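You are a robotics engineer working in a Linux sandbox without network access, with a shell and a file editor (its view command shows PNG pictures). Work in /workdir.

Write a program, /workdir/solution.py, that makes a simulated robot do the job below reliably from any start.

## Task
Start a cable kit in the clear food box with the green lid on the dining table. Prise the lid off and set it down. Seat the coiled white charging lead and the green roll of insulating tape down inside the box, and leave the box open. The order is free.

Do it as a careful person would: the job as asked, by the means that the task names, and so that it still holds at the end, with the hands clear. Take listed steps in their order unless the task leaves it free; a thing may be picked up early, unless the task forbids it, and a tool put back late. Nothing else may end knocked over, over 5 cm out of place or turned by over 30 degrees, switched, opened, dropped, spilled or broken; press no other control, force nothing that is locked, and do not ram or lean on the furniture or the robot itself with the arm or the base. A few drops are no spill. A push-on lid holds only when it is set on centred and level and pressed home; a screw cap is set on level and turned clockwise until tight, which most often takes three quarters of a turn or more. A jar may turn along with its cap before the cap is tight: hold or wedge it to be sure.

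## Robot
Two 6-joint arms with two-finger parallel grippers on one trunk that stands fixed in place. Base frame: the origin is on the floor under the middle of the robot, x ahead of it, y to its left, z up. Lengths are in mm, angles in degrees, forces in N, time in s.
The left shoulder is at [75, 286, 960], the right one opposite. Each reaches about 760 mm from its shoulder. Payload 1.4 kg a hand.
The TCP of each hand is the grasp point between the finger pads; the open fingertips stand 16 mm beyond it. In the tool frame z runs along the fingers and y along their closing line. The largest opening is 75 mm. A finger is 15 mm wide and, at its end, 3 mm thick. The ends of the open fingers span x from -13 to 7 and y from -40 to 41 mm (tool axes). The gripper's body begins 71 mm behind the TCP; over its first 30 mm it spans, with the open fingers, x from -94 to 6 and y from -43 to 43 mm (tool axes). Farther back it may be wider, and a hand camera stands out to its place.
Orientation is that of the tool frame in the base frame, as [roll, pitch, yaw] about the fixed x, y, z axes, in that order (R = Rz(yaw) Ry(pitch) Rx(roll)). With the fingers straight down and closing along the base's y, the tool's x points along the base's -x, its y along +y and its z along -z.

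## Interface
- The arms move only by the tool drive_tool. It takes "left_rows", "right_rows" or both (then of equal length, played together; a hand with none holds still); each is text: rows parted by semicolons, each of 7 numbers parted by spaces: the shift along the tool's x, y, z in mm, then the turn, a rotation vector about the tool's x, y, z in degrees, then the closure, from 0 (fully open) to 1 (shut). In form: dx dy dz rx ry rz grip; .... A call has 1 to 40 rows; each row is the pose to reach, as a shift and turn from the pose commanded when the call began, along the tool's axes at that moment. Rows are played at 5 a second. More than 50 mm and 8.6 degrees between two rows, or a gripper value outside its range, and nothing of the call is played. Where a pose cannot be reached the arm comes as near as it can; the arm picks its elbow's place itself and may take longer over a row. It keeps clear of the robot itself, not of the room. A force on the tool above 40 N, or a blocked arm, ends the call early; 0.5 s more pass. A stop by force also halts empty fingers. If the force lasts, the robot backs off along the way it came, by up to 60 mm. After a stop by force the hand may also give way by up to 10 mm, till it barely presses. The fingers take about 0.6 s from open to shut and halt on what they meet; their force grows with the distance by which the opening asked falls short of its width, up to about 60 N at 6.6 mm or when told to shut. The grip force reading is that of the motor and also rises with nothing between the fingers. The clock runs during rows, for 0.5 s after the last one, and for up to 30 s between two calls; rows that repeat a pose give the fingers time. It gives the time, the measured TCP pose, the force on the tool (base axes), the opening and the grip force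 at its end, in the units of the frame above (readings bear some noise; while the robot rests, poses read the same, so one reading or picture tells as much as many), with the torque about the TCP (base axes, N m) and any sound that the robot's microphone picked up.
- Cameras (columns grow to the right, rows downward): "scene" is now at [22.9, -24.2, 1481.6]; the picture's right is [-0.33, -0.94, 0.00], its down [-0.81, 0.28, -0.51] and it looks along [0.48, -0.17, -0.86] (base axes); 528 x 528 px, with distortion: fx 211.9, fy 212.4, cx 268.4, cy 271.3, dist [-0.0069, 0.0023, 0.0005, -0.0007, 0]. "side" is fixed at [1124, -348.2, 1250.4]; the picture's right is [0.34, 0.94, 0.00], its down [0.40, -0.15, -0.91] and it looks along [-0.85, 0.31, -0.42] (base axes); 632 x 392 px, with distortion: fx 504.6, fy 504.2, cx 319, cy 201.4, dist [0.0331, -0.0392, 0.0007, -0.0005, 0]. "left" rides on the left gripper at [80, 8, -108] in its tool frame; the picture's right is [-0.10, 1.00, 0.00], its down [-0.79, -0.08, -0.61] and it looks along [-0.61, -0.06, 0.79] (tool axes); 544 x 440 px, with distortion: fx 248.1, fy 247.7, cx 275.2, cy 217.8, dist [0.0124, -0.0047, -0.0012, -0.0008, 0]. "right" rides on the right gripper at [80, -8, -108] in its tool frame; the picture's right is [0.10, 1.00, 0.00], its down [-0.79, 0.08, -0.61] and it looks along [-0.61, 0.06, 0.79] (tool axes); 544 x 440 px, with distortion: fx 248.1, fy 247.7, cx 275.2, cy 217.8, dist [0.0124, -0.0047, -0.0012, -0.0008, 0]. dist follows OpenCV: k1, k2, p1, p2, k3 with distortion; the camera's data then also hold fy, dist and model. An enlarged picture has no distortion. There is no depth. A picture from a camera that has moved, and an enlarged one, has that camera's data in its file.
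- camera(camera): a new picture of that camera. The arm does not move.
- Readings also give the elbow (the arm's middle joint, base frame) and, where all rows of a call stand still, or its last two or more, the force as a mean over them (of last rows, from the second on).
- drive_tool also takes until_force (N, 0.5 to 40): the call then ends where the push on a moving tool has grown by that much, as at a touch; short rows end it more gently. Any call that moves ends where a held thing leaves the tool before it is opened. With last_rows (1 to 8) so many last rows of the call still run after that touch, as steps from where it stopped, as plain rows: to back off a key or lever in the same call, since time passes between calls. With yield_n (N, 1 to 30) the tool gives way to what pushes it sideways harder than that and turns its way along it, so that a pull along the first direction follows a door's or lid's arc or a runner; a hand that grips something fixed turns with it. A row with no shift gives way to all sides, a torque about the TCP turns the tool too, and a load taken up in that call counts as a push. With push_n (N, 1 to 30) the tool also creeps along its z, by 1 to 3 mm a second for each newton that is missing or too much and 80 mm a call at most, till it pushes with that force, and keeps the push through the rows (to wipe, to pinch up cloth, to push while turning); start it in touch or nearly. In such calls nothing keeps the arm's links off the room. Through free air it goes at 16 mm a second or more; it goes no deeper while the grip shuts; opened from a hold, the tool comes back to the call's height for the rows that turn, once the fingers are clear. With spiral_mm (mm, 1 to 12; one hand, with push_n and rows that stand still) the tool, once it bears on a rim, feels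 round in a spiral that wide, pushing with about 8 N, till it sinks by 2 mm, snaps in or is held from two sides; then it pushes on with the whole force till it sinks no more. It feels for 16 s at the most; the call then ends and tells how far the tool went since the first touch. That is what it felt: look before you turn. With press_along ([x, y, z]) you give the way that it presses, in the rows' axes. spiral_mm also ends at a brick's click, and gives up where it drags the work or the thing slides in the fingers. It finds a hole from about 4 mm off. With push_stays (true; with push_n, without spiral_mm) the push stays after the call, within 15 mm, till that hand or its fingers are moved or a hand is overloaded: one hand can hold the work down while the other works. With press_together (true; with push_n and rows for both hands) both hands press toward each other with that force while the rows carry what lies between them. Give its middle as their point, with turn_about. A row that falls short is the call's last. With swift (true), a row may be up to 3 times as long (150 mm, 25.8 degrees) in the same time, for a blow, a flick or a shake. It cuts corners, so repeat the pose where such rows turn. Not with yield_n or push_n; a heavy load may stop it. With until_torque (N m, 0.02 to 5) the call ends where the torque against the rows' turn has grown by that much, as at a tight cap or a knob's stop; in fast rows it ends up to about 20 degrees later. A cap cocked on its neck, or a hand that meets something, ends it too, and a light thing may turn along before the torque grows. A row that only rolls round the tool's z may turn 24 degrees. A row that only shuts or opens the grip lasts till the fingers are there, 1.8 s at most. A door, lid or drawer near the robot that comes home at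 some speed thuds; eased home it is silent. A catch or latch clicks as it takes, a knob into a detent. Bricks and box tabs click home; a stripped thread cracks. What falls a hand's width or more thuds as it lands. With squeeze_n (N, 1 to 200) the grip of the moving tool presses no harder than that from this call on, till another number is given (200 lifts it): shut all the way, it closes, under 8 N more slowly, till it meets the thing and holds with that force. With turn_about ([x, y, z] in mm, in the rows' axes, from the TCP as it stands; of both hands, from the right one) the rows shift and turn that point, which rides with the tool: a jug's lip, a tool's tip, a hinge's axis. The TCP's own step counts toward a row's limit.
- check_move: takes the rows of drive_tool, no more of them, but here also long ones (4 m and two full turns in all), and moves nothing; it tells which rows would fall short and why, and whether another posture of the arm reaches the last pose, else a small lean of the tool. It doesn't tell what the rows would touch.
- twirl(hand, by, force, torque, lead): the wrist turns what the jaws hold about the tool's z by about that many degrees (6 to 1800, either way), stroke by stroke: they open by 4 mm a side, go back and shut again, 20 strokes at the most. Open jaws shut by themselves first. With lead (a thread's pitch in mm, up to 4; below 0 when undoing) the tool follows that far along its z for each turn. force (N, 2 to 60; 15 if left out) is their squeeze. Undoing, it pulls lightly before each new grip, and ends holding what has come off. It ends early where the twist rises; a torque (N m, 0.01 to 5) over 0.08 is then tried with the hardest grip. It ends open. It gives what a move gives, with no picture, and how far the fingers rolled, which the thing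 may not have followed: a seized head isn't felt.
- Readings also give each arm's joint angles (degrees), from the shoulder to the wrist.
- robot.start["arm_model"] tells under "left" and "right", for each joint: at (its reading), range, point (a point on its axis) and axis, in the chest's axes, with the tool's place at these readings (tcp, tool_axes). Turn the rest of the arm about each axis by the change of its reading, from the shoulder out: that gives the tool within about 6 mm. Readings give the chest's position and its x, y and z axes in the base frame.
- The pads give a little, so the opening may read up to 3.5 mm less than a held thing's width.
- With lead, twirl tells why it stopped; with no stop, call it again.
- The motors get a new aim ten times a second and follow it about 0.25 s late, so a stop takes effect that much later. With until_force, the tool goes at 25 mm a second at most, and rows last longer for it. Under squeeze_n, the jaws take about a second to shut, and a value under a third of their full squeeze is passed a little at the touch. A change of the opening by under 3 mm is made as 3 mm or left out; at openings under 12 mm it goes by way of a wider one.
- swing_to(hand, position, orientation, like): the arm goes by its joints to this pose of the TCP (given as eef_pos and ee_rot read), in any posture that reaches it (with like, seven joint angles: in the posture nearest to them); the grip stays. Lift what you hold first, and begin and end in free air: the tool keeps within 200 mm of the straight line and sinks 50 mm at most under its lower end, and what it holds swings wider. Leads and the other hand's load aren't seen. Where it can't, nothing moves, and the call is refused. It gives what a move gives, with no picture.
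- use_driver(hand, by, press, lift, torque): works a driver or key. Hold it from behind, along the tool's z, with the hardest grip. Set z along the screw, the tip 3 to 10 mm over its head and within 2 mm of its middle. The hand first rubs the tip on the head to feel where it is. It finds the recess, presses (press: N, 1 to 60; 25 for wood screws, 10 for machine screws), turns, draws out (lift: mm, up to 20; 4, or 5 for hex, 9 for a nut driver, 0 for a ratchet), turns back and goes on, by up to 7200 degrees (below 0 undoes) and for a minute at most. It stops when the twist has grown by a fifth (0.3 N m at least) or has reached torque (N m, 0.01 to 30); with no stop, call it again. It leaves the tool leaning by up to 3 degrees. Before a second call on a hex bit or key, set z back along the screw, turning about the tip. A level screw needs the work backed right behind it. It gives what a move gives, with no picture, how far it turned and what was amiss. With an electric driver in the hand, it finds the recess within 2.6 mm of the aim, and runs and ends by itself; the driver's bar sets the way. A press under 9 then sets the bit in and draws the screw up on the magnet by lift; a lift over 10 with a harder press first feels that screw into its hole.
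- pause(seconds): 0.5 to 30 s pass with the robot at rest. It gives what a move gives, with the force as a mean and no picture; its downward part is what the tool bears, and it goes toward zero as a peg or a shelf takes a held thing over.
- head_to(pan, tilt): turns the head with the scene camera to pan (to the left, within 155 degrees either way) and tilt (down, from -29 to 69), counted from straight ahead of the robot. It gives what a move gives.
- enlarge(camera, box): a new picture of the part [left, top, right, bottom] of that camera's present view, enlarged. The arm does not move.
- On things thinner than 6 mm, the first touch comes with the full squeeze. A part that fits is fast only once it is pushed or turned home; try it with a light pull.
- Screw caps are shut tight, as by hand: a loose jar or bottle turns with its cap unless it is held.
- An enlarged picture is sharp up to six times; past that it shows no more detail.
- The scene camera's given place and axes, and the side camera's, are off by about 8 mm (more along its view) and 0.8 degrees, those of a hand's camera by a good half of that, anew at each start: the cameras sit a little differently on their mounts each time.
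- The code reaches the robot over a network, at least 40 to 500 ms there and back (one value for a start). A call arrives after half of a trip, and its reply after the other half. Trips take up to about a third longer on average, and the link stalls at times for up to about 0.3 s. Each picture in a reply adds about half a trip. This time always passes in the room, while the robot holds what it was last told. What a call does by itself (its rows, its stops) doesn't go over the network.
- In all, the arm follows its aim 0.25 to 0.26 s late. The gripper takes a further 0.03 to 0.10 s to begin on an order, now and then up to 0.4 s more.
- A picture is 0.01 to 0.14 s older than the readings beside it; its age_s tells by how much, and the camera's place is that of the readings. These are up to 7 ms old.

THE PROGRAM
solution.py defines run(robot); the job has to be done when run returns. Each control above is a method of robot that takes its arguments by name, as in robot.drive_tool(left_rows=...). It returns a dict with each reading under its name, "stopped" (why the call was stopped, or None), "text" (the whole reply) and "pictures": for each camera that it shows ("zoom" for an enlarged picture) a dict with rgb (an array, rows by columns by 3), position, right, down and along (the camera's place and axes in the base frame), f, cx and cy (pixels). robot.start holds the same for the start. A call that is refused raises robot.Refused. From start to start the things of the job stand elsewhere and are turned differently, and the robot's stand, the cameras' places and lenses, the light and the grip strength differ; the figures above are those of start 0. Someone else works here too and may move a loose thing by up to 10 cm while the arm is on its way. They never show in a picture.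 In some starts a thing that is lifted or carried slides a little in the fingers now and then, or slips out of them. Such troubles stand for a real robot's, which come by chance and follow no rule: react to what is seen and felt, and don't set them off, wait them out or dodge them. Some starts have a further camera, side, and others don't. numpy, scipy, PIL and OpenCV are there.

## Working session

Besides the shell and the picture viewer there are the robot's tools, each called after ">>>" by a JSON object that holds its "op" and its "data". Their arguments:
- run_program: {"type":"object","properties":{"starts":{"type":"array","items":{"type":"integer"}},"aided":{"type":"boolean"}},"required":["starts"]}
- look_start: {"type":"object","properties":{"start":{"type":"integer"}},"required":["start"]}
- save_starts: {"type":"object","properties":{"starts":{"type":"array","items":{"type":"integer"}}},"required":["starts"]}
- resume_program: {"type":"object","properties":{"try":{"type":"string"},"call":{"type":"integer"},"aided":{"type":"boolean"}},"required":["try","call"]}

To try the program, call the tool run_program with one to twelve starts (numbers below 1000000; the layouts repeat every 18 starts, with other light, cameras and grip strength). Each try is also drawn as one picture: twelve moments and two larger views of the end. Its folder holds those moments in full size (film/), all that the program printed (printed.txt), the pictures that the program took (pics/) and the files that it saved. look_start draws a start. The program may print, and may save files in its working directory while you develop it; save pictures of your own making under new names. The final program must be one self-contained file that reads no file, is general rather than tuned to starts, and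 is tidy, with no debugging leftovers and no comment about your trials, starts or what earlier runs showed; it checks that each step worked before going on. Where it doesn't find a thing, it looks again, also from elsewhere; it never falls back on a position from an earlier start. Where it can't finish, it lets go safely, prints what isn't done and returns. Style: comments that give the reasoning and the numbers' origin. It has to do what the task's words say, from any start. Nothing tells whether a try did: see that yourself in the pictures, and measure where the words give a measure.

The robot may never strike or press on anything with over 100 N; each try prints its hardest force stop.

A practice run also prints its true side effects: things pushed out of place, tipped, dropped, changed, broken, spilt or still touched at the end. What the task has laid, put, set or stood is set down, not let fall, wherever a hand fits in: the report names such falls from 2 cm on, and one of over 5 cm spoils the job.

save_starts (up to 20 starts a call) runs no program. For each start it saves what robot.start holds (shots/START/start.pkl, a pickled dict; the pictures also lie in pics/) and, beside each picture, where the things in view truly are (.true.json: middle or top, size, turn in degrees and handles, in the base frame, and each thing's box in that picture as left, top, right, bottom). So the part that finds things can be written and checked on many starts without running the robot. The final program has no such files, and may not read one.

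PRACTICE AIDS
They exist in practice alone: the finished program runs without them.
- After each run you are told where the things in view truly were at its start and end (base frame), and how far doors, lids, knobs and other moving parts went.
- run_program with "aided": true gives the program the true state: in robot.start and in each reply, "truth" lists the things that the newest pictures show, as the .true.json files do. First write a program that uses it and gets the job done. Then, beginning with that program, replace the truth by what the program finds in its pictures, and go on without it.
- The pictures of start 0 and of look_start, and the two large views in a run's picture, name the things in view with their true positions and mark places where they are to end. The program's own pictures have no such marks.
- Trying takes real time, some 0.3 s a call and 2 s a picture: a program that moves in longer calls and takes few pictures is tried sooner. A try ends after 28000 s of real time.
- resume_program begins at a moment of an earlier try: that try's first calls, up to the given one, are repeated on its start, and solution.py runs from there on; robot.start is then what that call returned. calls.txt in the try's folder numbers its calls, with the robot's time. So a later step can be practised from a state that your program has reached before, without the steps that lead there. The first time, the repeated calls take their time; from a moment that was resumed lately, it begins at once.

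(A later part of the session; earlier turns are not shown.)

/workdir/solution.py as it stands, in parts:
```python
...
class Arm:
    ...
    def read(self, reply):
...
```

View /tmp/t1.png

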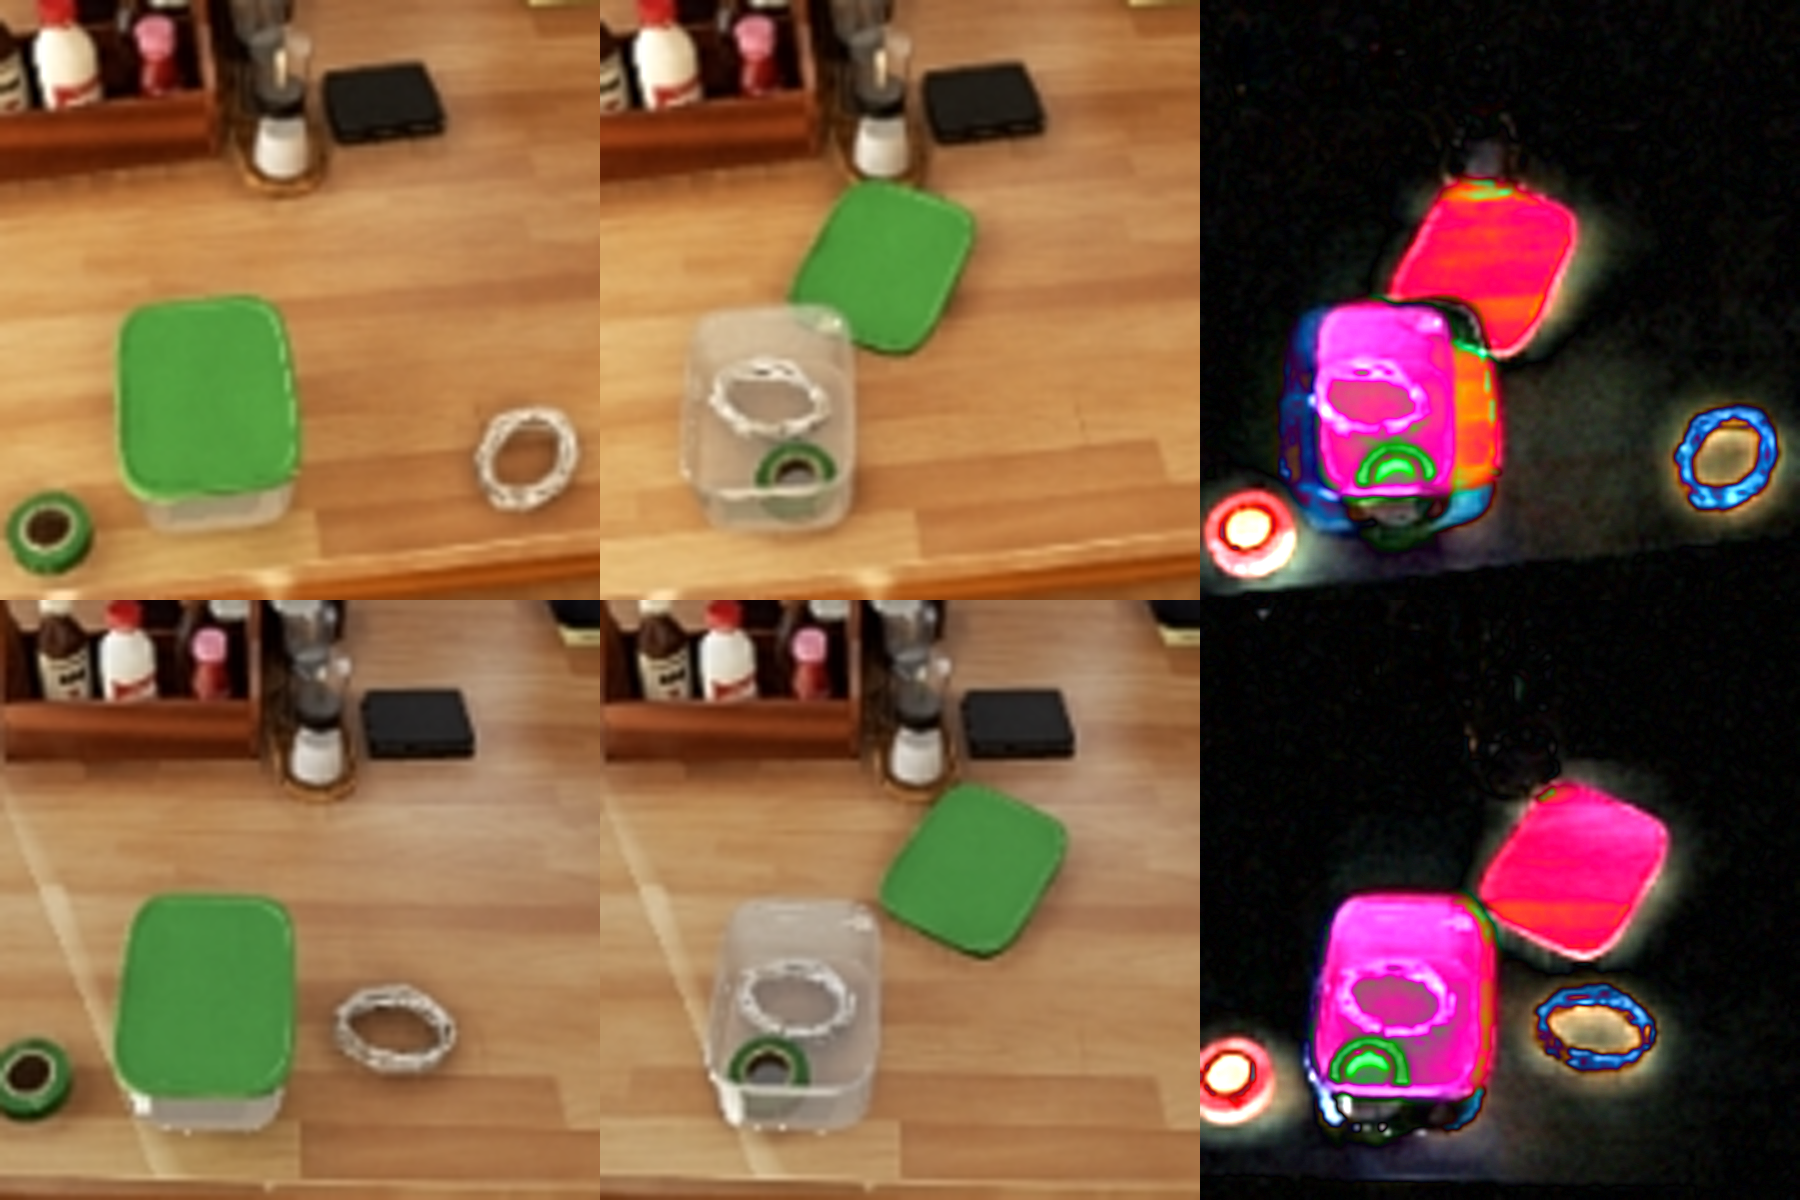

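View /tmp/t2.png

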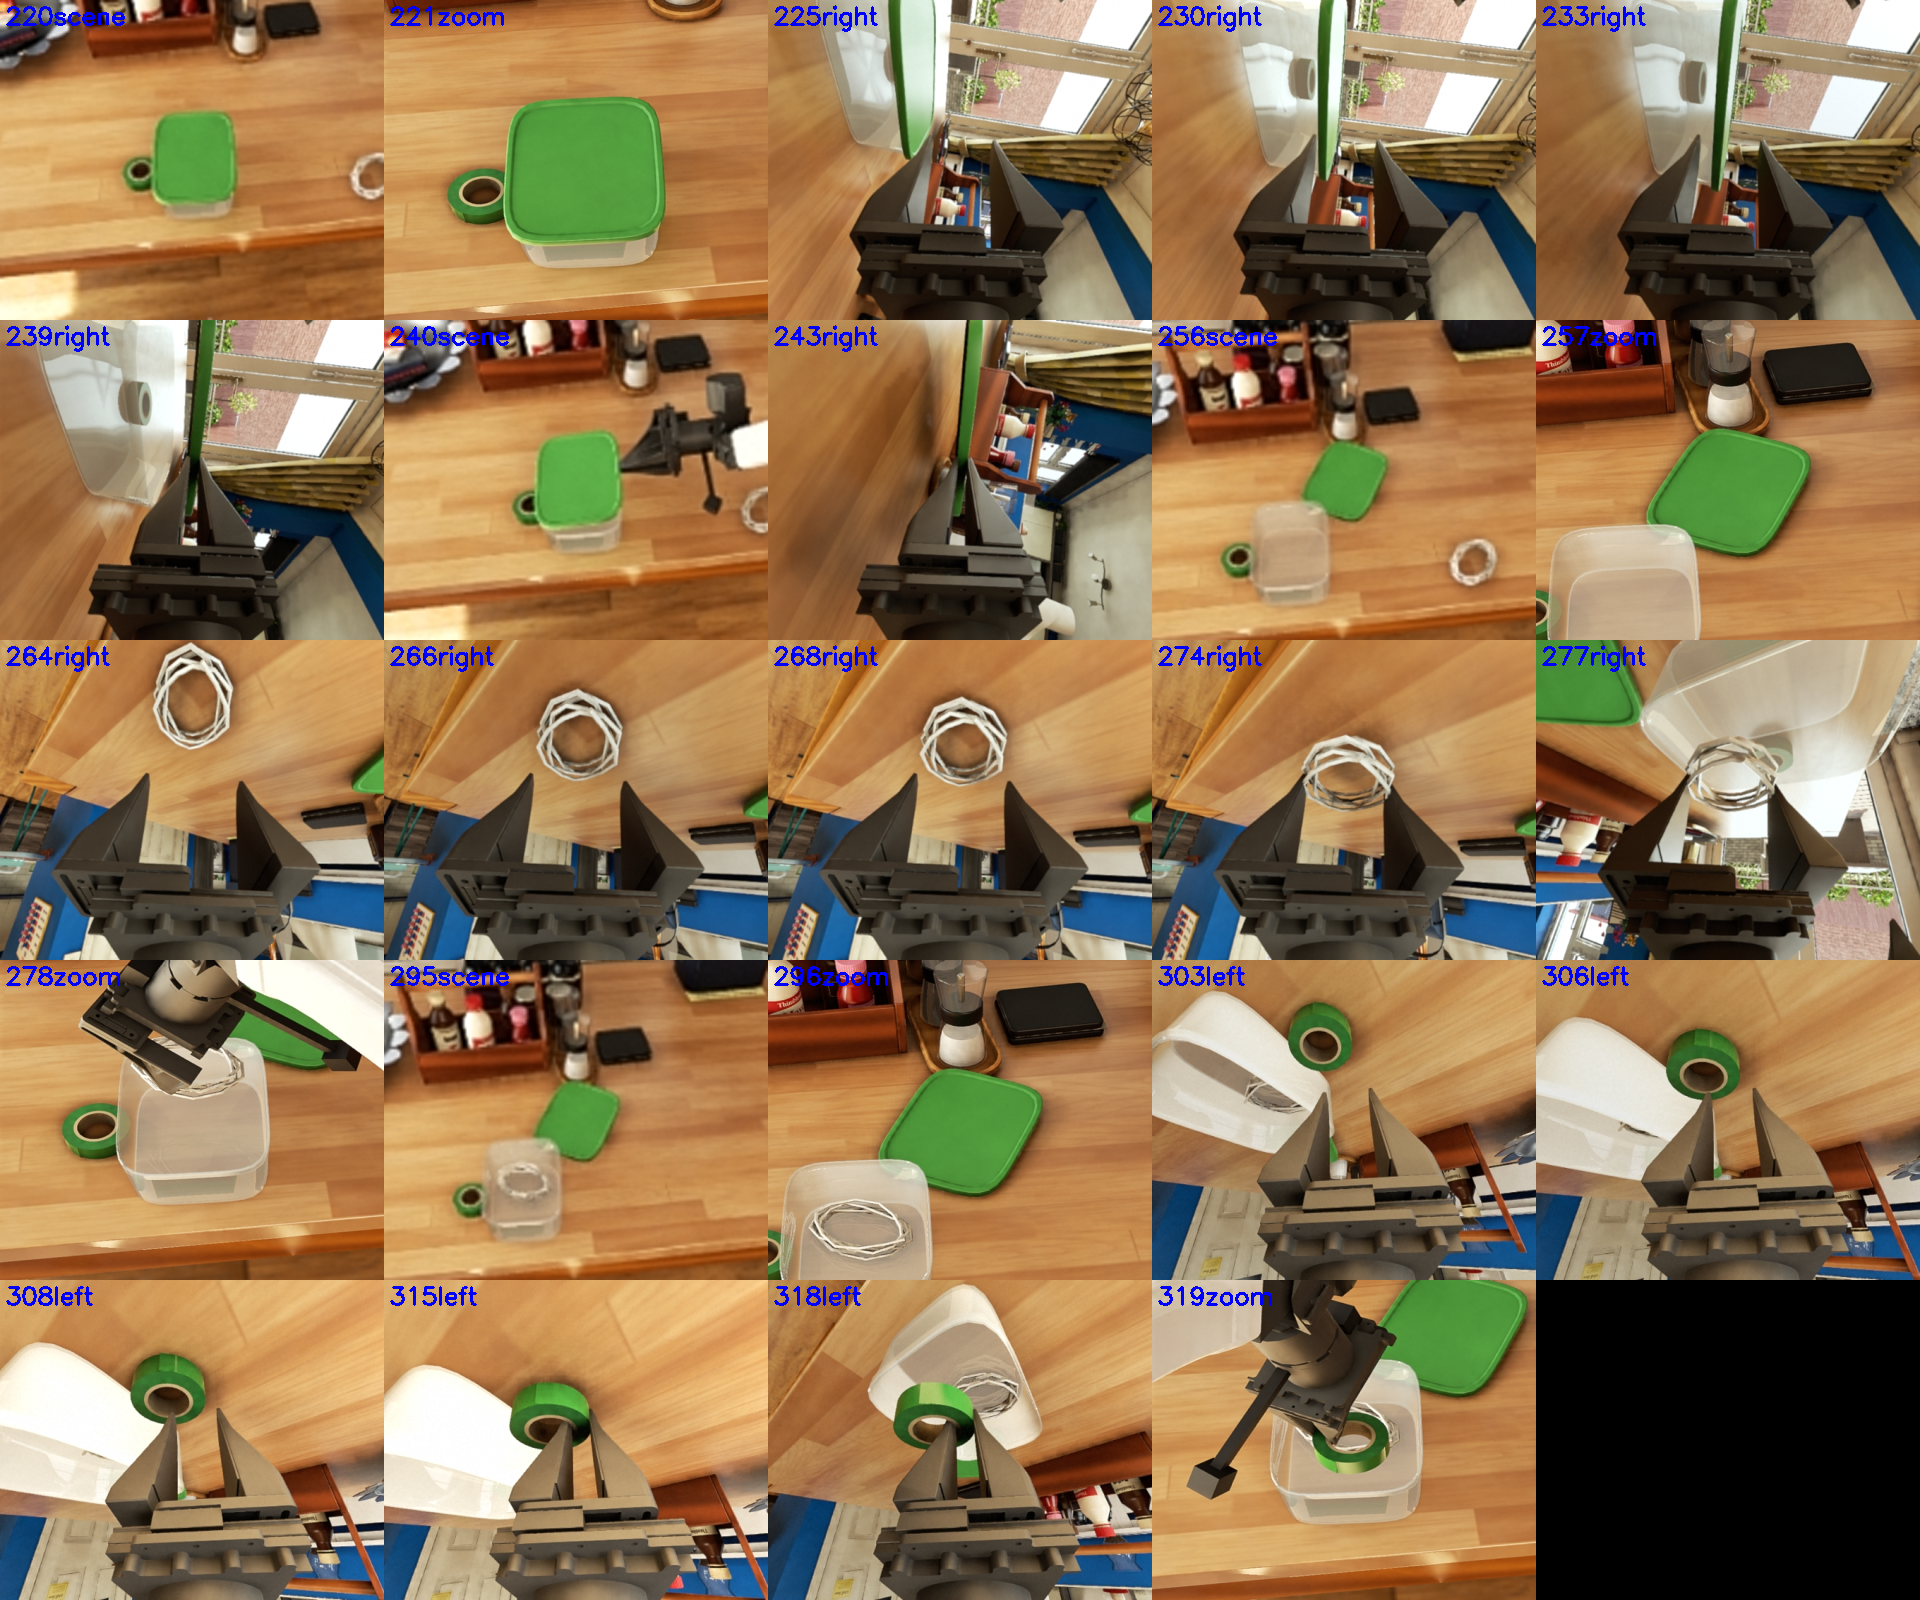

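```bash
cd /workdir && cmp solution.py solution_088.py && echo "same as tested build" && python3 -c "import ast;ast.parse(open('solution.py').read());print('parses')" && wc -l solution.py && grep -nE "open\(|imwrite|imread|pickle|np\.load|np\.save|truth" solution.py | head
```

```text
same as tested build
parses
1716 solution.py
```

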